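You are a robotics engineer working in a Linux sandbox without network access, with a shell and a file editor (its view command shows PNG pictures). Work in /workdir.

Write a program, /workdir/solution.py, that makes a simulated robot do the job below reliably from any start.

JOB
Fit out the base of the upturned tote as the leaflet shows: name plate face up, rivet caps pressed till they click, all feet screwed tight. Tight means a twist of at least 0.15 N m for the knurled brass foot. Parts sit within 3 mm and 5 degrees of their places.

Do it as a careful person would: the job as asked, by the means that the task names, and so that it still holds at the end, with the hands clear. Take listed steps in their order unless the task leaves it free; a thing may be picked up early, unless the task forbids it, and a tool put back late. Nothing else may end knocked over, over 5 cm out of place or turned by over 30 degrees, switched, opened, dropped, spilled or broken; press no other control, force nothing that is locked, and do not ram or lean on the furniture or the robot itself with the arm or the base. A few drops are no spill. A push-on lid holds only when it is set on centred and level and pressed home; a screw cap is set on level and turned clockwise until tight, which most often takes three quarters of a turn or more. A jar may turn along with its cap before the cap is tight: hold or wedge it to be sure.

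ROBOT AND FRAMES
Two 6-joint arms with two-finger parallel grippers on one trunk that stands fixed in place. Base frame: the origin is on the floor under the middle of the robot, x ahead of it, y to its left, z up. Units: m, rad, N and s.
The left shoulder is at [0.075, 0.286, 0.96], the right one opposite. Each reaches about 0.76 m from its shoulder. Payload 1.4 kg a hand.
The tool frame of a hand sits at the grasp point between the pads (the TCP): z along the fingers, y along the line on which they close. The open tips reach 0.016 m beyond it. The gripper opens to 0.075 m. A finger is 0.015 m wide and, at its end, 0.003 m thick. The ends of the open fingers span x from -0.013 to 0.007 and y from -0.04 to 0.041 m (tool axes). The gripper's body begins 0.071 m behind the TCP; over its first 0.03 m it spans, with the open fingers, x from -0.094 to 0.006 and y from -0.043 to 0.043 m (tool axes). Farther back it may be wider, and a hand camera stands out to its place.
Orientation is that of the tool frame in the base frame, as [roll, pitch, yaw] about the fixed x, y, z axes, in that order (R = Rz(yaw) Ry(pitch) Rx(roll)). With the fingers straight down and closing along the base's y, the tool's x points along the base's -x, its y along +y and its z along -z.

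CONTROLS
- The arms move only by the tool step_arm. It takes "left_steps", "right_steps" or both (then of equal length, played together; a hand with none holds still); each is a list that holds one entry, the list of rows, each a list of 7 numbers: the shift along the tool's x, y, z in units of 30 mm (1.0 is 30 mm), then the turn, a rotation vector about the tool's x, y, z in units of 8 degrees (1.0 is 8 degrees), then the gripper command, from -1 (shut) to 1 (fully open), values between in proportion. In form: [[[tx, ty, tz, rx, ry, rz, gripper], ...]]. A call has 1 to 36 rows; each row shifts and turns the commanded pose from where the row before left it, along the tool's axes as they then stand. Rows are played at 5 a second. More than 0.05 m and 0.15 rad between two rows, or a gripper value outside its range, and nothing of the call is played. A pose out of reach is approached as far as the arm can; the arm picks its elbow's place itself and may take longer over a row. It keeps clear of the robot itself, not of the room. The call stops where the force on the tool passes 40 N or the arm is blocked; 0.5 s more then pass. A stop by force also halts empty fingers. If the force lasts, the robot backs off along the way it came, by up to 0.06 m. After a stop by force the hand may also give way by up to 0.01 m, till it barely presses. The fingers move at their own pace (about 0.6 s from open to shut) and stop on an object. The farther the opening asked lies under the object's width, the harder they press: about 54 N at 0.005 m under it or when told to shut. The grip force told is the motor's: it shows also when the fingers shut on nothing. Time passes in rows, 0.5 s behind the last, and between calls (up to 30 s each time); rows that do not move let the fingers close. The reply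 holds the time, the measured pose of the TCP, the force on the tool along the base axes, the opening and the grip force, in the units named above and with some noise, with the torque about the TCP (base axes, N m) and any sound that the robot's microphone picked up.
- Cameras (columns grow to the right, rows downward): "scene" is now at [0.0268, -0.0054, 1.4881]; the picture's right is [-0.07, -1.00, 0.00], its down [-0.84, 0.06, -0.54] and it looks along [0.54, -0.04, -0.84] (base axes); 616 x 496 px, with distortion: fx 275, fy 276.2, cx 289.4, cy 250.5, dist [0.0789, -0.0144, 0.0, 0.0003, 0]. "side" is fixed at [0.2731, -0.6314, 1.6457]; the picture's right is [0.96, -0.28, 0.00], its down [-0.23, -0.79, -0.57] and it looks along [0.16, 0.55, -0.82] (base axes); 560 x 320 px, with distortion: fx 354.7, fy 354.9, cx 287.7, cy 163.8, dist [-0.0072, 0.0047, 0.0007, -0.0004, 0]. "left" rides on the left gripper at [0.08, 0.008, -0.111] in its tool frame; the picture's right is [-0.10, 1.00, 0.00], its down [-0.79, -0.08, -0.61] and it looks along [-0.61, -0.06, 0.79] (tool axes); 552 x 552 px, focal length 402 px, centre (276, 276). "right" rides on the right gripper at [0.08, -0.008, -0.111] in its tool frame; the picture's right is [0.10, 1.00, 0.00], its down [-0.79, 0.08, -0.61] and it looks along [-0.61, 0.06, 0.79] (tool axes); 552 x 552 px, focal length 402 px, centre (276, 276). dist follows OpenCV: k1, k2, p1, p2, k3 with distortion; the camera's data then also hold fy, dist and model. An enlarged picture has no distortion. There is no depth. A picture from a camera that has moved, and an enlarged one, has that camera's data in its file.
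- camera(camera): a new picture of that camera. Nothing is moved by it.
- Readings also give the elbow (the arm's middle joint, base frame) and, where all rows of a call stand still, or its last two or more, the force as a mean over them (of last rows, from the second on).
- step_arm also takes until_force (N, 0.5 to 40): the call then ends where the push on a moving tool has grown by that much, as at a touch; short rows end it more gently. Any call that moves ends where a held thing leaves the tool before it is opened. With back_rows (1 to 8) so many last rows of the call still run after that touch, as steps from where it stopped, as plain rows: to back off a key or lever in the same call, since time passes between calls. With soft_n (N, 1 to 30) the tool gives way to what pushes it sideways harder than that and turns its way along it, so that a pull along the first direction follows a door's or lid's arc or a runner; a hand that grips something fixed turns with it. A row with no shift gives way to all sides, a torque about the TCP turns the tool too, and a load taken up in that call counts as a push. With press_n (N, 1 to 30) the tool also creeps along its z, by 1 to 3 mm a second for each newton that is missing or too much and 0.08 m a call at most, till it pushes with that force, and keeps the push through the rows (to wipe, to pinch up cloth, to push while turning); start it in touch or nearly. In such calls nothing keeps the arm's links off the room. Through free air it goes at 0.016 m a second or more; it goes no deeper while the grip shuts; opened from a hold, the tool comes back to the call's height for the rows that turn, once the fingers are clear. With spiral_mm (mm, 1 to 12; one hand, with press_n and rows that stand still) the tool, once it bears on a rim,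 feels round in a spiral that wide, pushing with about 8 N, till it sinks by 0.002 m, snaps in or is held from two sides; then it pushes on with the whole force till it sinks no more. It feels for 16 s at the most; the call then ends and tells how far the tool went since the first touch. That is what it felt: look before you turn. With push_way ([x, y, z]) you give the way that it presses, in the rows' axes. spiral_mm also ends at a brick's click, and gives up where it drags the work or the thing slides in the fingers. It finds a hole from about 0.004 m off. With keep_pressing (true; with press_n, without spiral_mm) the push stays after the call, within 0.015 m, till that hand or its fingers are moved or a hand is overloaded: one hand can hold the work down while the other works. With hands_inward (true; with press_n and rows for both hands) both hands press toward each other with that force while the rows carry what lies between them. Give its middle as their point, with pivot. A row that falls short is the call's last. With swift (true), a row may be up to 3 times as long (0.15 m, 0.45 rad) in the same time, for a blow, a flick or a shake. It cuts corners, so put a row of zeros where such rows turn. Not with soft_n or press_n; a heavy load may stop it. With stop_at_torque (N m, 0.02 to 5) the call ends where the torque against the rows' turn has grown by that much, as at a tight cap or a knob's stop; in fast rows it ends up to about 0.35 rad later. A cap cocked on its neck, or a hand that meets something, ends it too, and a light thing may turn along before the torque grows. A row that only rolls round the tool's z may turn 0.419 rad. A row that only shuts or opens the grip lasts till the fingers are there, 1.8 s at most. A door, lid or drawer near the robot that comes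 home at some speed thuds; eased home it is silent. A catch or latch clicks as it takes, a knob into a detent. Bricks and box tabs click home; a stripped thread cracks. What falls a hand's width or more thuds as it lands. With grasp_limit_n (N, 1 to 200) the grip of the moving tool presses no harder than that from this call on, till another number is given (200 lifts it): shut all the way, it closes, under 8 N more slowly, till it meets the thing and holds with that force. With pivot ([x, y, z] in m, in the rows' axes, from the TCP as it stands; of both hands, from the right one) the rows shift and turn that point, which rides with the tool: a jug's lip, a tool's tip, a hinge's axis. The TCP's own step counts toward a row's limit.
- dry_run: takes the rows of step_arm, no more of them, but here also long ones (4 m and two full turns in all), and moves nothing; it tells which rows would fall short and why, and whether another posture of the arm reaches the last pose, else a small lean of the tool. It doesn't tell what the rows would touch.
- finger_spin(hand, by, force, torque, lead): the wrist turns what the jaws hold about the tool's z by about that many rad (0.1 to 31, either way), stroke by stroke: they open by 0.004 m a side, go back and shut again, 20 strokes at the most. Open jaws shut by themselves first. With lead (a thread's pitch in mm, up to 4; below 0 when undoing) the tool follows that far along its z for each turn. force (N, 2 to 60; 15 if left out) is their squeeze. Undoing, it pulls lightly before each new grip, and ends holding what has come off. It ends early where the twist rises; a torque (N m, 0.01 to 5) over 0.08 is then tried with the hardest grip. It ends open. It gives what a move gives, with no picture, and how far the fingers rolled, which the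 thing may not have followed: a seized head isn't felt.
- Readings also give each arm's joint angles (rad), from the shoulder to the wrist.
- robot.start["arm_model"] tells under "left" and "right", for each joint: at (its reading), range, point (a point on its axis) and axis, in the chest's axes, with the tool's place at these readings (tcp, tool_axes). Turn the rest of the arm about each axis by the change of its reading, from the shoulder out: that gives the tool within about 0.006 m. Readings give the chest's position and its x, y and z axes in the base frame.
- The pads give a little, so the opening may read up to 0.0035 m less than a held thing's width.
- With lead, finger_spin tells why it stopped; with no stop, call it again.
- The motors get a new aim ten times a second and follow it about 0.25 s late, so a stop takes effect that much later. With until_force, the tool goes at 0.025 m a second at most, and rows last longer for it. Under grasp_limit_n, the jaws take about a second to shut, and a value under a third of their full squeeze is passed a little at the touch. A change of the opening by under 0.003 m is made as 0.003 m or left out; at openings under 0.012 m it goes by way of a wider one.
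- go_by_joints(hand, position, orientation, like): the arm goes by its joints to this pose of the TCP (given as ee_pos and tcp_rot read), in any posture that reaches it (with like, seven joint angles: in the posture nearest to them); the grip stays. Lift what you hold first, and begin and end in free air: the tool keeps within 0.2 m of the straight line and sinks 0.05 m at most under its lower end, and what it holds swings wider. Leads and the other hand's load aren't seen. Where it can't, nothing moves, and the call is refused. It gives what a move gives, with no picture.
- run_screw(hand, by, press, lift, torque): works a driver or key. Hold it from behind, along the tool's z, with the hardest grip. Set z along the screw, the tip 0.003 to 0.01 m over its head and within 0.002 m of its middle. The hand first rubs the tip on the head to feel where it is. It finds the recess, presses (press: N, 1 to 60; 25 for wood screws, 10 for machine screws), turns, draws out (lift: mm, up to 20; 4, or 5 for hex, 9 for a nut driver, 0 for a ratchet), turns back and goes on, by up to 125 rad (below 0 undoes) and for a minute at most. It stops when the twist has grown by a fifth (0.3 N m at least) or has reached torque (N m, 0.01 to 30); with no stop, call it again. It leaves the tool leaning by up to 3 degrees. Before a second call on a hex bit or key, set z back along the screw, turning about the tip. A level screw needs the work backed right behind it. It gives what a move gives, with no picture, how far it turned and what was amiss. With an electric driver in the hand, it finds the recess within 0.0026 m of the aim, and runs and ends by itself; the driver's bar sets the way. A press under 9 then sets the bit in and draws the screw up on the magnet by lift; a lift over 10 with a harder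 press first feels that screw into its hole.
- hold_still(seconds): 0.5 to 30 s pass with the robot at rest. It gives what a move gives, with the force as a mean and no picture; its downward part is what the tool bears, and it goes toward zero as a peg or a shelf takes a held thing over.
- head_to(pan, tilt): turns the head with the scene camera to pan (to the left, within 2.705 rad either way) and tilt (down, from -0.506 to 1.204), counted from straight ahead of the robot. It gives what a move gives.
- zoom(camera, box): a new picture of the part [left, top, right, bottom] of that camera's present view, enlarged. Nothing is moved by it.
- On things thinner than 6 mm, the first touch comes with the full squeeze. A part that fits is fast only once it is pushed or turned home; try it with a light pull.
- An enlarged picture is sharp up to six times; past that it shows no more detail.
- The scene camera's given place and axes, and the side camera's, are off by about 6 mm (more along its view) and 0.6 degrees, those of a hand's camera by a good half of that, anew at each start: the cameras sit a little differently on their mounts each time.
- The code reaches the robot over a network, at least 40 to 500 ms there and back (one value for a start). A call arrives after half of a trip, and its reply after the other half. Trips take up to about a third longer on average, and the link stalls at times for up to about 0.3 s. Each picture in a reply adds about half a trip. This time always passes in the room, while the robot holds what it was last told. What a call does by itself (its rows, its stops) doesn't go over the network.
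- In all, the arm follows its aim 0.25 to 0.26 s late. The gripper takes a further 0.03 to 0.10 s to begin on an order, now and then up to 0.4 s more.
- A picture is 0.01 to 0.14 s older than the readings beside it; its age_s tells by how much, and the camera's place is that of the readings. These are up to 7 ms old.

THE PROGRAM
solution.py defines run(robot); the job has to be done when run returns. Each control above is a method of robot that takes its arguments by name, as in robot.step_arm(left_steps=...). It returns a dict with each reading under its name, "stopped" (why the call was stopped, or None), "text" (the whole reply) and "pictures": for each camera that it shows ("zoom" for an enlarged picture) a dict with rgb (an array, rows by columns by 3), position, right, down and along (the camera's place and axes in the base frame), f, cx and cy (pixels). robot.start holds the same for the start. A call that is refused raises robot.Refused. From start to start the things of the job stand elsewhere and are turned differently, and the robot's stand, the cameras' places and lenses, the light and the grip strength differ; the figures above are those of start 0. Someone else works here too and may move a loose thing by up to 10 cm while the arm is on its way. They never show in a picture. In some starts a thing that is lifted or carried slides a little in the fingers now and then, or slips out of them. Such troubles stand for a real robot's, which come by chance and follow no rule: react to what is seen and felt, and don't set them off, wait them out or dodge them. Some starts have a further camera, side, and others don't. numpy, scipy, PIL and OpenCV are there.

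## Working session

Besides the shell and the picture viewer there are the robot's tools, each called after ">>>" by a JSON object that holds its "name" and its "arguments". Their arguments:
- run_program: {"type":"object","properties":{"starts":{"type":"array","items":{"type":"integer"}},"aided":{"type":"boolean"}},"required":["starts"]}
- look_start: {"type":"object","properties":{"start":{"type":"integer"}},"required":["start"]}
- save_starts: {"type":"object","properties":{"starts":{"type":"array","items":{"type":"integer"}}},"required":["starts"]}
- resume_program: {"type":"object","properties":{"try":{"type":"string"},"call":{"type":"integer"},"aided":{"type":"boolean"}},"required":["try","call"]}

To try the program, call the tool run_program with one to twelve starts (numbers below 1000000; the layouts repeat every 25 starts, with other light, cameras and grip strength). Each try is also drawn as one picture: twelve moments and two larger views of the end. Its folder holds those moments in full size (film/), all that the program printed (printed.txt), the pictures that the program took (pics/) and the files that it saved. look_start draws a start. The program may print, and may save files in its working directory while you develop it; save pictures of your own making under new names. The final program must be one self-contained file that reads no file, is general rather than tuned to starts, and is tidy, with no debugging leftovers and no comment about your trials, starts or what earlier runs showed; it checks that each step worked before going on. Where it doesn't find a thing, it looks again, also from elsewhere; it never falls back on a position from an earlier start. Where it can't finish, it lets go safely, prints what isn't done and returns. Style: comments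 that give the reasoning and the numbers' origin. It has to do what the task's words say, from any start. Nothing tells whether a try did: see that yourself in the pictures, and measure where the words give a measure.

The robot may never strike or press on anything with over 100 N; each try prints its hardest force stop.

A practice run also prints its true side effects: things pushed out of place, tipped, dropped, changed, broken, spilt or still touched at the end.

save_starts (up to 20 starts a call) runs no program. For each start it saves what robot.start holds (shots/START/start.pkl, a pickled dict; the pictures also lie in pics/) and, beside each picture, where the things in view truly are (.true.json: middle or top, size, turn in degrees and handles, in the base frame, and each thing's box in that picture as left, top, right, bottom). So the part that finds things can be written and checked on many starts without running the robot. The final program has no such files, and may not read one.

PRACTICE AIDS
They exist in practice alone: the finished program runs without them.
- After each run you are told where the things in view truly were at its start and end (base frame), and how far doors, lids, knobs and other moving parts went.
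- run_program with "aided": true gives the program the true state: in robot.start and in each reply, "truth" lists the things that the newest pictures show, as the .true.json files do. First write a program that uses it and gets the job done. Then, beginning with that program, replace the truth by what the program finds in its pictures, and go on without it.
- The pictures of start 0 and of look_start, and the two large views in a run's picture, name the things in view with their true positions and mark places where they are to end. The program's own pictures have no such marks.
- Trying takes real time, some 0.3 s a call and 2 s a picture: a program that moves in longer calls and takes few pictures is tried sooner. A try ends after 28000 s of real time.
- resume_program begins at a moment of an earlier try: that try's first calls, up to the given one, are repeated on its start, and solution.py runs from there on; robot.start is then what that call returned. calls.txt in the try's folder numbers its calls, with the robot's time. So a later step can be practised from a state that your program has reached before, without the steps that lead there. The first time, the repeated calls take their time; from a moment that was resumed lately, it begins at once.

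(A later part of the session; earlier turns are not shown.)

```bash
cd /workdir && cat src/e_rig.py src/f_move.py src/g_parts.py
```

```text
# ---------------------------------------------------------------------------------------------------------------
# The robot's controls
# ---------------------------------------------------------------------------------------------------------------
class Rig:
    """Thin layer over the robot: keeps the arms' readings, turns poses into rows, and gives calibrated views."""

    def __init__(self, robot):
        self.robot = robot
        pictures = {hand: robot.start["pictures"].get(hand) or robot.camera(camera=hand)["pictures"][hand] for hand in HANDS}
        self.arms = {hand: Arm(robot.start, hand, View(pictures[hand])) for hand in HANDS}
        self.calibration = Calibration(self.arms)
        self.casts = {}                 # each camera's colour cast, once it has seen the mat
        self.reply = robot.start
        self.snapped = False            # set by the sound of a cap going home

    def call(self, control, **arguments):
        self.reply = getattr(self.robot, control)(**arguments)
        sounds = "".join(self.reply["text"].lower().split("heard")[1:])
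        self.snapped = self.snapped or "snap" in sounds or "click" in sounds
        for arm in self.arms.values():
            if arm.hand + "_ee_pos" in self.reply:
                arm.note(self.reply)
        return self.reply

    def play(self, arm, path, jaws=None, **options):
        """Steps the commanded pose as the path steps from its first pose. Returns why it stopped, or None."""
        rows = []
        for i in range(1, len(path)):
            step = unnudge(inv(path[i - 1]) @ path[i])
            arm.jaw = arm.jaw if jaws is None else jaws[i - 1]
            rows.append([*map(float, step[:3] / 0.03), *map(float, step[3:] / rad(8)), 2 * float(arm.jaw) / JAW_OPEN - 1])
        for i in range(0, len(rows), 36):
            stopped = self.call("step_arm", **{arm.hand + "_steps": [rows[i:i + 36]]}, **options)["stopped"]
            if stopped:                 # this sets the command back to where the arm is
                arm.command, arm.lead = None, np.zeros(6)
                return stopped
        return None

    def follow(self, arm, path, step=0.048, turn=0.145, **options):
        """Plays a path of joint angles. Each joint's command leads by its friction, the way that it has last turned."""
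        poses = []
        for before, q in zip(path[:1] + path, path):
            arm.lead = np.clip(arm.lead + 8 * (q - before), -arm.FRICTION, arm.FRICTION)
            P = arm.chain(q + arm.lead)[0]
            poses += line(poses[-1], P, step, turn)[1:] if poses else [P]
        return self.play(arm, poses, **options)

    def look(self, camera, box=None):
        if box is None:
            view = View(self.robot.camera(camera=camera)["pictures"][camera])
        else:
            view = View(self.robot.zoom(camera=camera, box=[int(b) for b in box])["pictures"]["zoom"])
        view.balance(self.casts.get(camera, (0, 0)))
        view.stance = None
        if camera in self.arms:
            arm = self.arms[camera]
            view.told = arm.read @ arm.mount    # the place given with the picture strays from the readings by some mm
            view.stance = stance_at(arm, arm.q, arm.way)
            view.hidden = finger_mask(view, inv(arm.camera_in_tool), arm.width)
        view.T = self.calibration.camera(view)
        return view


def line(A, B, step=0.03, turn=0.12):
    """Poses from A to B, both included, with the TCP on a straight line."""
    shift, spin = B[:3, 3] - A[:3, 3], rotvec(A[:3, :3].T @ B[:3, :3])
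    n = max(1, int(np.ceil(max(norm(shift) / step, norm(spin) / turn) - 1e-9)))
    return [frame(A[:3, :3] @ rot(spin * i / n), A[:3, 3] + shift * i / n) for i in range(n + 1)]


# ---------------------------------------------------------------------------------------------------------------
# Free room, and moves through it
# ---------------------------------------------------------------------------------------------------------------
class Trouble(Exception):
    """A step did not come out as it should."""


def attitude(yaw, lean=0.0, tilt=0.0):
    """A hand that points down with its camera behind it as seen along yaw. Lean turns it about the closing line, so
    that the fingers point ahead and the camera sinks; tilt lifts one finger against the other."""
    return rot_z(yaw) @ rot([tilt, 0, 0]) @ rot([0, -lean, 0]) @ DOWN


@functools.lru_cache(maxsize=None)
def hand_hull(width):
    """Balls (x, y, z, radius) on the outside of the hand, in the tool's frame."""
    balls = []
    for side in (-1, 1):
        for z in np.arange(TIP_Z, -0.05, -0.007):
            back = np.interp(z, (-0.047, -0.030, TIP_Z), (-0.085, -0.045, -0.006))
            thick = np.interp(z, (-0.040, TIP_Z), (0.035, 0.003))
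            across = np.linspace(0, thick, 2 + int(thick / 0.015))
            balls += [(x, side * (width / 2 + y), z, 0) for x in (back, 0.007) for y in across]
            balls += [(x, side * (width / 2 + y), z, 0) for x in np.arange(-0.001, back, -0.014) for y in (0, thick)]
        rail = max(0.050, width / 2 + 0.035)
        balls += [(x, side * y, z, 0) for x, z in ((-0.094, -0.055), (-0.094, -0.085), (0.006, -0.055), (0.006, -0.085))
                  for y in np.linspace(0.006, rail, 5)]
        balls += [(x, side * rail, z, 0) for x in np.linspace(-0.077, -0.011, 5) for z in (-0.055, -0.085)]
    balls += [(-0.044, 0, z, 0.034) for z in (-0.10, -0.13)]
    balls += [(0.083, 0, -0.113, 0.023), (0.05, 0, -0.113, 0.010), (0.02, 0, -0.113, 0.010)]     # camera and its rod
    return np.array(balls)


def arm_hull(arm, q, width, load=(), caution=0.0):
    """Balls round the hand, what it carries (balls in the tool's frame), the wrist and the forearm.

    The fingertips are placed by sight, so errors grow with the distance from them: the balls grow by caution times that.
    """
    tool, joints, _ = arm.chain(arm.true_angles(q))
    hand = np.vstack([hand_hull(round(width, 3)), *load])
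    links = [joints[4], joints[5]] + [joints[3] + (joints[2] - joints[3]) * t for t in np.linspace(0, 1, 5)]
    from_tips = np.r_[np.minimum(TIP_Z - hand[:, 2], 0.12), [0.12] * len(links)]
    radii = np.r_[hand[:, 3], [0.048] * len(links)] + caution * from_tips
    return np.c_[np.vstack([apply(tool, hand[:, :3]), links]), radii]


def box(T, half, low, high):
    """An upright box round the level frame T, from the height low to high, as (frame's inverse, half sizes)."""
    return inv(flat(T[0, 3], T[1, 3], (low + high) / 2, heading(T))), vec(half[0], half[1], (high - low) / 2)


def gap(balls, boxes):
    """The least distance between balls and boxes; below zero where they overlap."""
    frames, halves = np.array([b[0] for b in boxes]), np.array([b[1] for b in boxes])
    beyond = np.abs(balls[:, :3] @ frames[:, :3, :3].transpose(0, 2, 1) + frames[:, None, :3, 3]) - halves[:, None]
    distance = np.sqrt((np.maximum(beyond, 0) ** 2).sum(2)) + np.minimum(beyond.max(2), 0)
    return float((distance - balls[:, 3]).min())


# The robot's own deck, and side walls that keep the arms over the bench.
FENCE = [box(flat(-0.06, 0, 0, 0), (0.20, 0.45), 0.5, 0.91),
         box(flat(0.4, 0.76, 0, 0), (1.0, 0.2), 0.5, 1.6), box(flat(0.4, -0.92, 0, 0), (1.0, 0.2), 0.5, 1.6)]


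def raised(arm, q, height):
    """Joint angles with the TCP straight over its place at q, the hand leaning outward as far as reach demands."""
    T = arm.true_pose(q)
    if T[2, 3] >= height:
        return q
    outward = np.cross(unit((T[:3, 3] - arm.base) * (1, 1, 0)), UP)
    for lean in rad(np.arange(0, 50, 6)):
        found = arm.solve(frame(rot(outward * lean) @ T[:3, :3], (T[0, 3], T[1, 3], height)), q)
        if found is not None:
            return found
    return None


def joint_path(stations):
    """Even joint steps through the stations, small enough for one row each."""
    path = [stations[0]]
    for a, b in zip(stations, stations[1:]):
        d = np.abs(b - a)
        n = int(np.ceil(max((d @ (0.6, 0.6, 0.45, 0.25, 0.2, 0.05)) / 0.045, (d[[0, 4, 5]].sum() + abs(sum((b - a)[1:4]))) / 0.13)))
        path += [a + (b - a) * i / n for i in range(1, n + 1)]
    return path


def plan_route(arm, goal, boxes, width, load=()):
    """The lowest joint path to the goal that keeps 25 mm clear (near its ends: as clear as they are). Failing that, the
    one that comes closest to it, if it keeps 10 mm; or None."""
    ends = [(arm.true_pose(q)[:3, 3], gap(arm_hull(arm, q, width, load), boxes)) for q in (arm.q, goal)]
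    best = (np.inf, None)
    for height in (0.0, 0.80, 0.84, 0.92, 0.95, 0.98, 1.01, 1.05):
        over = [raised(arm, q, height) for q in (arm.q, goal)]
        if over[0] is None or over[1] is None:
            continue
        halfway = [raised(arm, q, (end[2] + height) / 2) for q, (end, _) in zip((arm.q, goal), ends)]
        path, lack = joint_path([q for q in (arm.q, halfway[0], *over, halfway[1], goal) if q is not None]), 0.0
        for q in path[1:-1]:
            tcp, room = arm.true_pose(q)[:3, 3], gap(arm_hull(arm, q, width, load), boxes)
            wanted = min([0.025] + [there - 0.003 + 0.1 * norm(tcp - end) for end, there in ends])
            lack = max(lack, wanted - room if room > min(0.010, wanted - 0.002) else np.inf)
            if lack >= best[0]:
                break
        best = min(best, (lack, path), key=lambda route: route[0])
        if lack == 0:
            break
    return best[1]


# ---------------------------------------------------------------------------------------------------------------
# The parts, and fitting their outlines to pictures
# ---------------------------------------------------------------------------------------------------------------
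def ring(radius, z, x=0.0, y=0.0, n=32):
    angles = np.arange(n) * 2 * np.pi / n
    return np.c_[x + radius * np.cos(angles), y + radius * np.sin(angles), np.full(n, z)]


class Kind:
    """A kind of part. Its frame lies in the middle of its underside, with x along its length."""

    def __init__(self, name, corners, rims, colour, spread, holes=(), face=None):
        self.name = name
        self.corners = np.vstack(corners)       # their convex hull is the part's shape
        self.shown = np.vstack(face or corners)     # and this is what stands out of it in a picture
        self.half, self.height = self.corners[:, :2].max(0), self.corners[:, 2].max()
        self.band = self.corners[self.corners[:, 1] > self.half[1] - 1e-6, 2].max()    # height of its straight side
        self.rims = rims                        # circles (radius, z, x) that show while their face is toward the camera
        self.colour, self.spread = vec(*colour), vec(*spread)   # of (blue, yellow)
        self.holes = [vec(x, 0, 0) for x in holes]
        self.round = not holes

    def likeness(self, blue, yellow):
        d = (np.stack([blue, yellow], -1) - self.colour) / self.spread
        return 1 / (1 + (d ** 2).sum(-1) ** 2)


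def slab(length, width, corner, *heights):
    return [ring(corner, z, sx * (length / 2 - corner), sy * (width / 2 - corner), 16)
            for sx in (-1, 1) for sy in (-1, 1) for z in heights]


def turned(*profile):
    return [ring(radius, z, n=48) for radius, z in profile]


FOOT = Kind("foot", turned((0.011, 0), (0.011, 0.0097), (0.0092, 0.013), (0.0054, 0.0157)), [(0.004, 0, 0), (0.0108, 0, 0)],
            (-1.0, 0.19), (0.75, 0.14))
CAP = Kind("cap", turned((0.0065, 0), (0.007, 0.0006), (0.007, 0.0077), (0.005, 0.010)),
           [(0.005, 0.010, 0), (0.0036, 0, 0), (0.0065, 0, 0)], (0.0, 0.0), (0.2, 0.07))
STUD = Kind("stud", turned((0.003, 0), (0.003, 0.0112), (0.002, 0.0128)), [(0.002, 0.0128, 0)], (0, 0), (1, 1))
POST = Kind("post", turned((0.0025, 0), (0.0025, 0.0074), (0.0016, 0.0091)), [(0.0016, 0.0091, 0)], (0, 0), (1, 1))
# The plate's polished sides mirror what it lies over, so only its face can be told from that.
PLATE = Kind("plate", slab(0.082, 0.024, 0.005, 0, 0.003), [(0.0033, 0.003, x) for x in (0.031, -0.031)],
             (-0.9, 0.17), (0.55, 0.11), (0.031, -0.031), slab(0.082, 0.024, 0.005, 0.0025))
RUNNER = Kind("runner", slab(0.204, 0.026, 0.008, 0, 0.005), [(0.0037, z, x) for x in (0.086, -0.086) for z in (0, 0.005)],
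              (-0.42, -0.11), (0.3, 0.07), (0.086, -0.086))


def finger_mask(view, M, width):
    """The pixels that the fingers and their rail hide. M: the tool in the camera."""
    mask = np.zeros(view.light.shape, np.uint8)
    balls = hand_hull(round(width, 3))
    solid = balls[(balls[:, 3] == 0) & (balls[:, 2] > -0.06), :3]
    for block in (solid[(solid[:, 1] > 0) & (solid[:, 2] > -0.05)], solid[(solid[:, 1] < 0) & (solid[:, 2] > -0.05)],
                  solid[solid[:, 2] < -0.05]):
        cv2.fillConvexPoly(mask, cv2.convexHull(view.pixels(apply(M, block)).round().astype(np.int32)), 1)
    return cv2.dilate(mask, np.ones((int(view.f / 130) * 2 + 1,) * 2))


def outline(kind, view, C):
    """Points (part's frame) on the part's outline and round its holes, and the way out of the part in the picture."""
    loops = [kind.shown[cv2.convexHull(view.pixels(apply(C, kind.shown)).astype(np.float32), returnPoints=False)[:, 0]]]
    eye = inv(C)[:3, 3]
    loops += [ring(radius, z, x, n=48) for radius, z, x in kind.rims if unit(eye - (x, 0, z))[2] * (1 if z else -1) > 0.1]
    points, normals, rims = [], [], []
    for i, loop in enumerate(loops):
        loop = np.vstack([loop, loop[:1]])
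        uv = view.pixels(apply(C, loop))
        steps = np.diff(uv, axis=0)
        length = np.r_[0, np.cumsum(np.linalg.norm(steps, axis=1) + 1e-9)]
        at = (np.arange(n := (24 if i else 48) if kind.round else (12 if i else 120)) + 0.5) / n * length[-1]
        k = np.searchsorted(length, at) - 1
        t = ((at - length[k]) / np.diff(length)[k])[:, None]
        depth = apply(C, loop)[:, 2:]
        t = t * depth[k] / (t * depth[k] + (1 - t) * depth[k + 1])      # even in the picture, not on the part
        across = steps[k, ::-1] * (1, -1) / np.diff(length)[k, None]
        outward = np.sign(((uv[k] - uv.mean(0)) * across).sum(1, keepdims=True)) * (-1 if i else 1)
        points.append(loop[k] * (1 - t) + loop[k + 1] * t)
        normals.append(across * outward)
        rims.append(np.full(n, i > 0))
    return np.vstack(points), np.vstack(normals), np.concatenate(rims)


def edge_profiles(kind, view, uv, normals, rims, offsets):
    """How much each place along each normal looks like the part's edge; NaN where it is hidden."""
    grid = uv[:, None] + offsets[None, :, None] * normals[:, None]
    blur = max(1.0, view.f / 800)
    at = {d: [view.sample(image, grid + d * blur * normals[:, None]) for image in (view.blue, view.yellow, view.light)]
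          for d in (-2, -0.7, 0.7, 2)}
    change = np.sqrt(sum((w * (a - b)) ** 2 for w, a, b in zip((1, 3, 1 if kind.round else 0.4), at[-0.7], at[0.7])))
    if not kind.round:                  # the round parts mirror their surroundings, so any sharp edge may be theirs
        leaving = kind.likeness(*at[-2][:2]) - kind.likeness(*at[2][:2])
        change *= np.clip(np.where(rims[:, None], np.maximum(leaving, 2 * (at[-2][2] - at[2][2])), leaving), 0, 1)
    return change + view.sample(np.where(view.hidden, np.nan, 0).astype(np.float32), grid)


def fit_outline(kind, view, T, covariance, reach):
    """Fits a part near the pose T, searching reach (m) to each side of its outline. Returns the pose, its covariance
    and the share of the visible outline that was found where it should be.

    A seventh unknown lets all edges lie up to 0.04 mm too far out or in, so that size is not trusted blindly for depth.
    """
    C0 = inv(view.T) @ T
    root = np.diag(np.full(7, 0.00004))
    root[:6, :6] = np.linalg.cholesky(covariance + 1e-14 * np.eye(6))
    u = np.zeros(7)
    for stage, window in enumerate((reach, 0.0015, 0.0008, 0.0005)):
        C = C0 @ nudge(root @ u)
        points, normals, rims = outline(kind, view, C)
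        uv, scale = view.pixels(apply(C, points)), view.f / max(C[2, 3], 0.05)
        window = max(window * scale, 2.0)
        offsets = np.linspace(-1.5, 1.5, 61) * window
        profiles = edge_profiles(kind, view, uv, normals, rims, offsets)
        shown = np.isfinite(profiles[:, 27:34]).all(1)
        profiles, expected = np.nan_to_num(profiles), np.zeros(len(uv))
        if stage == 0:                  # first the shift in the picture that suits the whole outline best
            shifts = np.array(list(itertools.product(np.linspace(-window, window, 31), repeat=2)))
            index = np.round(shifts @ normals.T / window * 20 + 30).astype(int)
            soft = np.sqrt(cv2.GaussianBlur(profiles, (7, 1), 0))
            expected = normals @ shifts[soft[np.arange(len(uv)), index].sum(1).argmax()]
            window = max(0.4 * window, 2.0)
        weighted = profiles * np.exp(-0.5 * ((offsets - expected[:, None]) / window) ** 2)
        near_peak = np.abs(offsets - offsets[weighted.argmax(1), None])
        crest = np.where(near_peak < max(1.5, view.f / 600, 1.1 * (offsets[1] - offsets[0])), profiles, 0) ** 2
        found = (weighted.max(1) > 0.02) & shown
        if found.sum() < 10:
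            return T, covariance, 0.0
        edges = uv + normals * (crest @ offsets / (crest.sum(1) + 1e-12))[:, None]

        def misses(u):
            return ((view.pixels(apply(C0 @ nudge(root @ u), points)) - edges) * normals).sum(1) + root[6] @ u * scale

        J = np.array([misses(u + 0.01 * d) - misses(u) for d in np.eye(7)]).T / 0.01
        for _ in range(6):              # Gauss-Newton with Cauchy weights; four neighbouring points count as one
            miss = misses(u)
            noise = max(0.0001 * scale, 0.3, np.median(np.abs(miss[found])))
            weights = found / (noise ** 2 + miss ** 2) / 4
            information = J.T @ (J * weights[:, None]) + np.eye(7)
            u = u - np.linalg.solve(information, J.T @ (weights * miss) + u)
    tolerance = max(0.0004 * scale, 0.7) * (1 if kind.round else 1.8)       # a slab's chamfer shows light or dark
    share = (found & (np.abs(misses(u)) < tolerance)).sum() / max(shown.sum(), len(uv) / 3)
    return T @ nudge(root @ u), (root @ np.linalg.inv(information) @ root.T)[:6, :6], float(share)


def evidence(kind, view, T):
    """How well a picture bears out the pose T: +1 for an outline that is sharp all round and -1 for none, and as much
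    again for the rims, which tell apart postures that have the same outline. Shadows and sheen are not sharp."""
    C = inv(view.T) @ T
    points, normals, rims = outline(kind, view, C)
    offsets = max(0.7, 0.0003 * view.f / max(C[2, 3], 0.05)) * np.arange(-4, 4.1, 0.5)
    profiles = edge_profiles(kind, view, view.pixels(apply(C, points)), normals, rims, offsets)
    sharp = profiles[:, 6:11].max(1) - 1.3 * np.maximum(profiles[:, :4].mean(1), profiles[:, -4:].mean(1))
    score = float(np.nansum(np.clip(sharp / 0.03, 0, 2) - 1) / (~rims).sum())
    for z, way in ((0.0, -1), (kind.height, 1)):    # where an end shows, the underside has a dark bore and the top has none
        face, middle = (np.median(view.sample(view.light, view.project(apply(T, ring(radius, z)))[None]))
                        for radius in (0.0046, 0.0012))
        if way * unit(inv(C)[:3, 3])[2] > 0.3 and np.isfinite(face - middle):
            score -= 1.5 * way * float(np.clip(face - middle - 0.3, -0.3 * (way < 0), 0.3))
    return score


def present(kind, view, T):
    """Whether a part whose outline fits at T is really there. A round outline also fits the shadow round a bare pin; but
    then the evidence is under -0.4 and at most 0.3 of the inside has the part's colour, against over 0 and 0.7."""
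    if not kind.round:
        return True
    uv = view.project(apply(T, ring(0.72 * kind.half[0], kind.band)))[None]
    shown = view.sample(view.hidden.astype(np.float32), uv) == 0
    colour = kind.likeness(view.sample(view.blue, uv), view.sample(view.yellow, uv))[shown]
    return shown.any() and evidence(kind, view, T) + 2 * colour.mean() > 0.8


class Thing:
    """A part, or the tote: its pose T, and the covariance of a small motion in its own axes."""

    def __init__(self, kind, T, *doubt):
        self.kind, self.T, self.covariance = kind, T, np.zeros((6, 6))
        self.loosen(*doubt)

    def loosen(self, shift=0.0, height=0.0, tilt=0.0, spin=0.0):
        """Adds doubt: level shift, height, tilt, and spin about the vertical."""
        R = np.kron(np.eye(2), self.T[:3, :3])
        self.covariance = self.covariance + R.T @ np.diag(vec(shift, shift, height, tilt, tilt, spin) ** 2 + 1e-12) @ R

    def refine(self, view, reach, least=0.6, feature=None):
        """Takes in a picture of the thing, or of a feature (kind, pose) on it, if enough of the outline fits."""
        kind, at = feature or (self.kind, np.eye(4))
        into, back = adjoint(inv(at)), adjoint(at)
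        T, covariance, share = fit_outline(kind, view, self.T @ at, into @ self.covariance @ into.T, reach)
        if share >= least:
            self.T, self.covariance = T @ inv(at), back @ covariance @ back.T
        return share >= least

    @property
    def tilt(self):
        return float(np.arccos(np.clip(self.T[2, 2], -1, 1)))

    @property
    def middle(self):
        return apply(self.T, (0, 0, self.kind.band / 2))
```

```bash
cd /workdir && cat src/h_bench.py
```

```text
# ---------------------------------------------------------------------------------------------------------------
# What stands where, and which grips and stances there are
# ---------------------------------------------------------------------------------------------------------------
def box_round(kind, T, margin=0.002):
    """The upright box round a part."""
    level = flat(0, 0, 0, heading(T))
    corners = apply(inv(level) @ T, kind.corners)
    low, high = corners.min(0), corners.max(0)
    return box(level @ frame(p=(low + high) / 2), (high - low)[:2] / 2 + margin, low[2] - 0.01, high[2] + margin / 2)


def balls_round(kind, T):
    """Balls that cover a part."""
    reach = kind.half[0] - kind.half[1]
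    centres = [(x, 0, kind.height / 2) for x in np.linspace(-reach, reach, 1 + int(reach / 0.008))]
    return np.c_[apply(T, centres), np.full(len(centres), kind.half[1] + 0.001)]


# The leaflet's steps in their order, with the seats on the tote. A foot's seat is where it sits before it is turned.
STEPS = {PLATE: [frame()], CAP: [frame(p=post + PLATE.height * UP) for post in POSTS],
         RUNNER: [frame(p=(0, stud[1], 0)) for stud in STUDS[:2]], FOOT: [frame(p=stud + 0.0085 * UP) for stud in STUDS]}


class Bench:
    def __init__(self):
        self.board = None               # level frame, x along the board's length
        self.tote = None                # a Thing
        self.reserved = []              # boxes round the place that the tote is to be moved to
        self.loose = []                 # Things
        self.fitted = []                # (kind, pose on the tote)
        self.unfinished = False         # whether the last of these has yet to be pressed or screwed home

    def inside_board(self, p):
        """How far a point lies inside the board's edge."""
        return float((BOARD_HALF - np.abs(apply(inv(self.board), p)[:2])).min())

    def pins(self):
        return [(STUD, frame(p=p)) for p in STUDS] + [(POST, frame(p=p)) for p in POSTS]

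    def landmarks(self):
        """The round things whose places on the tote are known: its bare pins, and finished caps and feet."""
        bare = [pin for pin in self.pins() if all(norm((pin[1] - at)[:2, 3]) > 0.01 for kind, at in self.fitted if kind.round)]
        return bare + [(kind, at) for kind, at in self.fitted[:len(self.fitted) - self.unfinished] if kind.round]

    def tote_boxes(self, T, fitted):
        return ([box(T, PLINTH_HALF + 0.002, 0.7, PLINTH_Z), box(T, HANDLES_HALF, 0.7, HANDLES_Z),
                 box(T, TOTE_HALF + (0.002, 0.004), 0.7, T[2, 3])]
                + [box_round(kind, T @ at, 0.001) for kind, at in self.pins() + fitted])

    def fixtures(self):
        return [box(self.board @ frame(p=(x, y, 0)), half, 0.7, top) for x, y, half, top in FIXTURES]

    def small_boxes(self, without=None):
        return self.fixtures() + [box_round(part.kind, part.T) for part in self.loose if part is not without]

    def boxes(self, without=None, tote=True):
        """What is in a hand's way. One part may be left out: a loose one, or a fitted one by its pose."""
        if self.tote is None:           # till the bench has been seen, nothing on it is taken to be higher than the tote
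            return FENCE + [box(flat(0.5, 0, 0, 0), (1, 1), 0.5, TOTE_Z + 0.02)]
        return (FENCE + [box(flat(0.5, 0, 0, 0), (1, 1), 0.5, TABLE_Z), box(self.board, BOARD_HALF, 0.5, BOARD_Z)]
                + self.tote_boxes(self.tote.T, [entry for entry in self.fitted if entry[1] is not without]) * tote
                + self.small_boxes(without))

    def missing(self):
        """The kinds of which not all parts have been found."""
        found = [part.kind for part in self.loose] + [kind for kind, _ in self.fitted]
        return [kind for kind, seats in STEPS.items() if found.count(kind) < len(seats)]

    def taken(self, p):
        """Whether a point lies in a part that is already known, or in a pin."""
        known = [(part.kind, part.T) for part in self.loose]
        known += [(kind, self.tote.T @ at) for kind, at in self.pins() + self.fitted]
        return any(gap(np.r_[p, 0][None], [box_round(kind, T, 0.002)]) < 0.002 for kind, T in known)

    def behind_tote(self, eyes, points):
        """For each eye and each point, whether the tote stands between them."""
        eyes, points = apply(inv(self.tote.T), eyes)[:, None], apply(inv(self.tote.T), points)
        hidden = False
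        for z in (0.005, -0.03, -0.065, -0.1):
            t = (z - points[:, 2:]) / np.maximum(eyes[..., 2:] - points[:, 2:], 1e-3)
            hidden = hidden | (t > 0.0)[..., 0] & (np.abs(points + t * (eyes - points))[..., :2] < TOTE_HALF + 0.004).all(-1)
        return hidden & (points[:, 2] < -0.01)

    def postures(self, kind, T):
        """How a part seen near T may lie, as (how usual that is, orientation, height of what it lies on, doubt of tilt)."""
        inside = self.inside_board(T[:3, 3])
        floors = [TOTE_Z] if T[2, 3] > 0.85 else [BOARD_Z] * (inside > -0.008) + [TABLE_Z] * (inside < 0.002)
        if not kind.round:
            R, on_slats = rot_z(heading(T)), gap(balls_round(kind, T), self.fixtures()) < -0.004
            levels = [REST_Z] if on_slats else floors + [TOTE_Z + pin.height for pin in (POST, STUD) if TOTE_Z in floors]
            # Or one end is propped up by about 12 mm: on a slat, a pin, the plinth or the board's edge.
            return ([(0.0, R, level, 0.01) for level in levels]
                    + [(-0.1, R @ rot([0, way * 0.006 / kind.half[0], 0]), floor, 0.06) for floor in floors for way in (1, -1)])
        postures = [(0.15, np.eye(3), floor, 0.006) for floor in floors] + [(0.0, rot([np.pi, 0, 0]), floor, 0.006) for floor in floors]
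        postures += [(0.0, rot_z(yaw) @ rot([0, rad(95), 0]), floors[0], 0.15) for yaw in YAWS[::3]]
        if -0.02 < inside < 0.006:      # with one side on the board and the other on the table, a foot leans by 33 degrees
            p = apply(inv(self.board), T[:3, 3])
            axis = np.argmin(BOARD_HALF - np.abs(p[:2]))
            postures.append((0.05, rot(np.cross(UP, self.board[:3, axis]) * np.sign(p[axis]) * rad(33)), TABLE_Z, 0.08))
        return postures

    def recognise(self, kind, view, near):
        """(evidence, Thing) for the posture that best suits a picture of a part whose middle is seen toward near."""
        eye = view.T[:3, 3]

        def onto(T, floor):             # along the line of sight
            ray = apply(T, (0, 0, kind.height / 2)) - eye
            return shifted(T, ray * (floor - lowest(kind, T)) / ray[2])

        results = []
        for reach in (0.014, 0.006):    # the second round starts from the best of the first
            for usual, R, floor, tilt in self.postures(kind, near):
                part = Thing(kind, onto(frame(R, near[:3, 3] - R[:, 2] * kind.height / 2), floor), reach / 2, 0.003, tilt,
                             tilt if kind.round else 0.03)
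                T, _, share = fit_outline(kind, view, part.T, part.covariance, reach)
                score = evidence(kind, view, T) if kind.round else 2.2 * share - 0.9
                score += usual - ((lowest(kind, T) - floor) / (0.006 if tilt > 0.05 and not kind.round else 0.015)) ** 2
                R = T[:3, :3] if tilt > 0.05 else R if kind.round else rot_z(heading(T))
                results.append((score, Thing(kind, onto(frame(R, T[:3, 3]), floor), 0.001, 0.0005, tilt / 2, tilt / 2)))
            best = max(results, key=lambda result: result[0])
            near = best[1].T @ frame(p=(0, 0, kind.height / 2))
        return best


HOVER = 0.028                           # every grip and every placing is come down to from this much higher
CLEAR = 0.005                           # between each open finger and the part
LEANS = rad(np.arange(-30, 46, 5))      # beyond these the finger rail or the camera would touch what the part lies on
YAWS = rad(np.arange(-180, 180, 10))


def opening(kind):
    return 2 * (kind.half[1] + CLEAR)


def lean_cost(lean):
    """Leaning costs a little, and more once the camera's view gets too flat to show distance well."""
    return 0.3 * abs(lean) + 4 * max(0.0, lean - rad(25)) ** 2 + 4 * max(0.0, -lean - rad(20)) ** 2


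def lean_in_hand(H):
    """The lean that the hand must have for a part that lies at H in it to be upright."""
    return float(np.arctan2(-H[0, 2], -H[2, 2]))


def lowest(kind, T):
    return float(apply(T, kind.corners)[:, 2].min())


def round_grip(kind, T, R):
    """Where a hand turned as R grips a round part at T: with the part's straight side as far inside the pads as can be,
    while the fingertips stay 1.5 mm off the floor and would not keep the part from being stood on its underside."""
    middle = apply(T, (0, 0, kind.band / 2))
    x, deep = np.meshgrid(np.arange(-0.005, 0.0061, 0.00025), np.arange(0.0005, 0.0051, 0.00025))
    limits = [(-R[2], middle[2] - lowest(kind, T) - 0.0015)]
    if -0.4 < T[2, 2] < 0.9:
        limits.append((-R.T @ T[:3, 2], kind.band / 2 + 0.0015))
    beyond = np.max([(side - x) * down[0] + deep * down[2] - room for down, room in limits for side in (-0.006, 0.007)], 0)
    best = np.argmax(np.minimum(0.007 - x, x + 0.006) * deep - np.maximum(beyond, 0))
    return frame(R, middle - R @ vec(x.flat[best], 0, TIP_Z - deep.flat[best]))


def squared(kind, H):
    """How a part at H comes to lie when the pads close on it: midway between them and, if round, square to them."""
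    middle = frame(p=(0.0 if kind.round else inv(H)[0, 3], 0, kind.band / 2))
    M = H @ middle
    turn = rot(np.cross(H[:3, 2], unit(H[:3, 2] * (1, 0, 1)))) if kind.round else np.eye(3)
    return frame(turn @ M[:3, :3], M[:3, 3] * (1, 0, 1)) @ inv(middle)


def slab_grip(kind, R, offset, under):
    """The tool in the frame of a plate or runner: its higher fingertip reaches that far under the underside."""
    corner = vec(np.interp(-R[2, 0], (-0.25, 0.25), (-0.006, 0.007)), 0, TIP_Z)
    dip = min((R @ vec(x, 0, TIP_Z))[2] for x in (-0.006, 0.007))
    p = vec(offset, 0, 0) - R @ corner
    return frame(R, (p[0], p[1], -under - dip - kind.half[1] * abs(R[2, 1])))


def strain(arm, P, width, boxes):
    """The cost of working at the tool pose P, come down to from above: infinite if out of reach or room, else it grows
    with a nearly straight elbow, a joint near its end, earlier setbacks there, and things close by. The fingertips may
    brush what is below."""
    q = arm.solve(P, margin=0.06)
    if q is None or gap(arm_hull(arm, q, width, caution=0.06) + (0, 0, 0.0015, 0), boxes) < 0:
        return np.inf
    over = arm.solve(shifted(P, HOVER * UP), q)
    if over is None:
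        return np.inf
    to_end = np.minimum(q - arm.limits[0], arm.limits[1] - q)[[3, 4, 5]].min()
    setbacks = sum(norm(unnudge(inv(P) @ other) / np.repeat((0.08, 0.5), 3)) < 1 for other in arm.setbacks)
    return (1.5 * max(0.0, 0.95 - min(q[2], over[2])) + 2 * max(0.0, 0.25 - to_end) + 0.7 * setbacks
            + 0.4 * (gap(arm_hull(arm, q, width, caution=0.15), boxes) < 0))


def cheapest(options, cost):
    """(total cost, option) of the best of the options (own cost, option), or (inf, None)."""
    best = (np.inf, None)
    for own, option in sorted(options, key=lambda entry: entry[0]):
        if own >= best[0]:
            break
        total = own + cost(*option)
        if total < best[0]:
            best = (total, option)
    return best


def on_floor(kind, P, floor):
    """The tool pose P, raised if need be for the open fingertips to stay 1 mm over the floor; and by how much."""
    reach = opening(kind) / 2 + 0.003
    short = max(0.0, floor + 0.001 - apply(P, [(x, y, TIP_Z) for x in (-0.006, 0.007) for y in (-reach, reach)])[:, 2].min())
    return shifted(P, short * UP), short


def seat_stance(arm, kind, H, seat, tote, boxes):
    """(cost, pose on the tote) for setting a part that lies at H in the hand onto its seat, turned as is easiest."""
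    if abs(lean_in_hand(H)) > rad(48):
        return np.inf, None
    turns = YAWS if kind.round else (0.0, np.pi)
    rolls = (0.0,) if kind.round else rad([0, -5, 5])       # the holes are wide enough for a slab to go on a little askew

    def cost(S):
        P, short = on_floor(kind, tote @ S @ inv(H), tote[2, 3])
        return np.inf if short > 0.0065 else 60 * short + strain(arm, P, opening(kind), boxes)

    total, option = cheapest([(3 * abs(roll), (seat @ frame(rot_z(turn) @ rot([roll, 0, 0])),))
                              for turn in turns for roll in rolls], cost)
    return total + lean_cost(lean_in_hand(H)), option and option[0]


def grips(kind, T):
    """(cost, grip) of the ways to take a part that lies at T. A grip gives the tool's pose for the part's pose."""
    if kind.round:
        for yaw, lean in itertools.product(YAWS, LEANS):
            R = attitude(yaw, lean)
            askew = abs(R[:, 1] @ T[:3, 2])         # the pads want the part's axis square to their closing line
            if askew < (0.3 if abs(T[2, 2]) > 0.7 else 0.15):
                yield lean_cost(lean) + 4 * askew, functools.partial(round_grip, kind, R=R)
        return
    floor = max([TABLE_Z] + [z for z in (BOARD_Z, TOTE_Z) if z < lowest(kind, T) + 0.003])
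    # A runner is best taken somewhat toward the camera's end, which brings that end and its hole into the picture.
    offsets = ({0.035: 0.0, 0.065: 0.4, 0.0: 0.6, -0.035: 0.9, -0.065: 1.2, 0.088: 1.4, -0.088: 1.8} if kind is RUNNER
               else {0.0: 0.0, 0.028: 1.5, -0.028: 1.5})
    for back, (offset, cost) in itertools.product((0, np.pi), offsets.items()):
        x = -offset * np.cos(back)
        under = min(0.0025, apply(T, (x, 0, 0))[2] - floor - 0.0005)
        for lean, tilt in itertools.product(LEANS, rad([0, -5, 5, -10, 10] if under > 0.002 else [0])):
            G = slab_grip(kind, attitude(back, lean, tilt), x, under)
            yield cost + lean_cost(lean) + 4 * abs(tilt), lambda T, G=G: T @ G


def stroke(arm, foot, boxes):
    """(cost, lean, first yaw, last yaw) of the best clockwise stroke on a foot; the longer and more upright the better."""
    azimuth = np.arctan2(*(foot[:3, 3] - arm.base)[1::-1])
    yaws = azimuth + YAWS[::-1]
    best = (np.inf, None, None, None)
    for lean in sorted(LEANS[3:-1], key=abs):
        if lean_cost(lean) + 1 > best[0]:
            break
        G = inv(foot) @ round_grip(FOOT, foot, attitude(0, lean))
        costs = np.array([strain(arm, foot @ frame(rot_z(yaw)) @ G, opening(FOOT), boxes) for yaw in yaws])
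        for first, steps in itertools.product(range(len(yaws)), range(3, 16)):
            if first + steps < len(yaws):
                cost = lean_cost(lean) + np.sqrt(15 / steps) + costs[first:first + steps + 1].max()
                best = min(best, (cost, lean, yaws[first], yaws[first + steps]), key=lambda entry: entry[0])
    return best


class Plan:
    """The best way to get a part to a seat: straight there, or first to a free spot on the mat. That serves to pass it to
    the other arm, to take it anew at a better lean, and to turn it over, since the hand can lean through 75 degrees
    between taking and setting down: from upside down onto its side, and from its side onto its underside."""
    DETOUR = 1.5                        # the cost of setting a part down and taking it again

    def __init__(self, boxes, bench, part, seat):
        self.boxes, self.bench, self.part, self.kind, self.seat = boxes, bench, part, part.kind, seat
        self.known = {}

    def recall(self, work, arm, H):
        key = work.__name__, arm, round(lean_in_hand(H) / rad(2.5)) if self.kind.round else H.round(3).tobytes()
            self.known[key] = work(arm, H)
        return self.known[key][0]

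    def seating(self, arm, H):
        return seat_stance(arm, self.kind, H, self.seat, self.bench.tote.T, self.boxes[arm])

    def taking(self, T, onward):
        """(cost, (arm, grip)) of the best way to take the part at T and go on with it."""
        def cost(arm, grip):
            P = grip(T)
            own = strain(arm, P, opening(self.kind), self.boxes[arm])
            return own + self.recall(onward, arm, squared(self.kind, inv(P) @ T)) if np.isfinite(own) else own

        near = [arm for arm in self.boxes if norm((T[:3, 3] - arm.base)[:2]) < 0.67 + self.kind.half[0]]
        return cheapest([(own, (arm, grip)) for own, grip in grips(self.kind, T) for arm in near], cost)

    def spots(self):
        """(cost from there on, pose) of some roomy places on the mat, in easy reach of the arm nearest to the seat."""
        bench, kind = self.bench, self.kind
        things = bench.tote_boxes(bench.tote.T, []) + bench.reserved + bench.small_boxes(self.part)
        goal = (bench.tote.T @ self.seat)[:3, 3]
        bases = sorted((arm.base for arm in self.boxes), key=lambda base: norm(base - goal))
        places = []
        for x, y, yaw in itertools.product(np.arange(-0.33, 0.34, 0.03), np.arange(-0.12, 0.13, 0.03),
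                                           [0.0] if kind.round else rad([0, 30, -30])):
            T = bench.board @ flat(x, y, 0, yaw)
            balls = balls_round(kind, T)
            room = min(gap(balls, things), 0.03 + min(bench.inside_board(p) for p in balls[:, :3]) - kind.half[1])
            seating, fetching = (norm((T[:3, 3] - base)[:2]) for base in (bases[0], min(bases, key=lambda b: norm(b - self.part.T[:3, 3]))))
            if room > 0.035 or not kind.round and room > 0.012:
                places.append((3 * abs(seating - 0.36) + 3 * abs(fetching - 0.36) + 10 * max(0.0, 0.08 - room), T))
        chosen = []
        for own, T in sorted(places, key=lambda place: place[0]):
            if len(chosen) < 6 and all(norm(unnudge(inv(T) @ other) * (1, 1, 1, 0, 0, 0.1)) > 0.05 for _, other in chosen):
                chosen.append((own / 3 + self.taking(T, self.seating)[0], T))
        return chosen

    def resting(self, arm, H):
        """(cost, the part's pose) for setting it down."""
        kind, options = self.kind, []

        def cost(S, again):
            P, short = on_floor(kind, S @ inv(H), BOARD_Z)
            if short > 0.006:
                return np.inf
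            total = 100 * short + strain(arm, P, opening(kind), self.boxes[arm])
            if again is not None and np.isfinite(total):
                total += min(2.0, strain(arm, round_grip(kind, S, again), opening(kind), self.boxes[arm]))
            return total

        for onward, spot in self.spots:
            if not kind.round:
                options += [(onward, (spot @ flat(0, 0, 0, turn), None)) for turn in (0, np.pi)]
                continue
            for lean in LEANS:
                tilt = wrap(lean - lean_in_hand(H))
                quarters = int(abs(tilt) > rad(45)) + int(abs(tilt) > rad(125))     # the steady posture that it tips into
                own = onward + 0.2 * lean_cost(lean) + 2 * abs(abs(tilt) - quarters * np.pi / 2) + 1.5 * self.DETOUR * quarters
                for yaw in YAWS[::2]:
                    S = frame(attitude(yaw, lean) @ H[:3, :3], spot[:3, 3])
                    again = attitude(yaw, LEANS[0 if tilt > 0 else -1]) if quarters else None
                    options.append((own, (shifted(S, (BOARD_Z - lowest(kind, S)) * UP), again)))
        total, option = cheapest(options, cost)
        return self.DETOUR + total, option and option[0]

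    def going_on(self, arm, H):
        """(cost, (whether to the seat, pose on the tote or on the mat)) for a part that lies at H in the hand."""
        cost, S = self.seating(arm, H)
        detour = self.resting(arm, H) if cost > self.DETOUR + 1 else (np.inf, None)
        return (cost, (True, S)) if cost <= detour[0] else (detour[0], (False, detour[1]))
```

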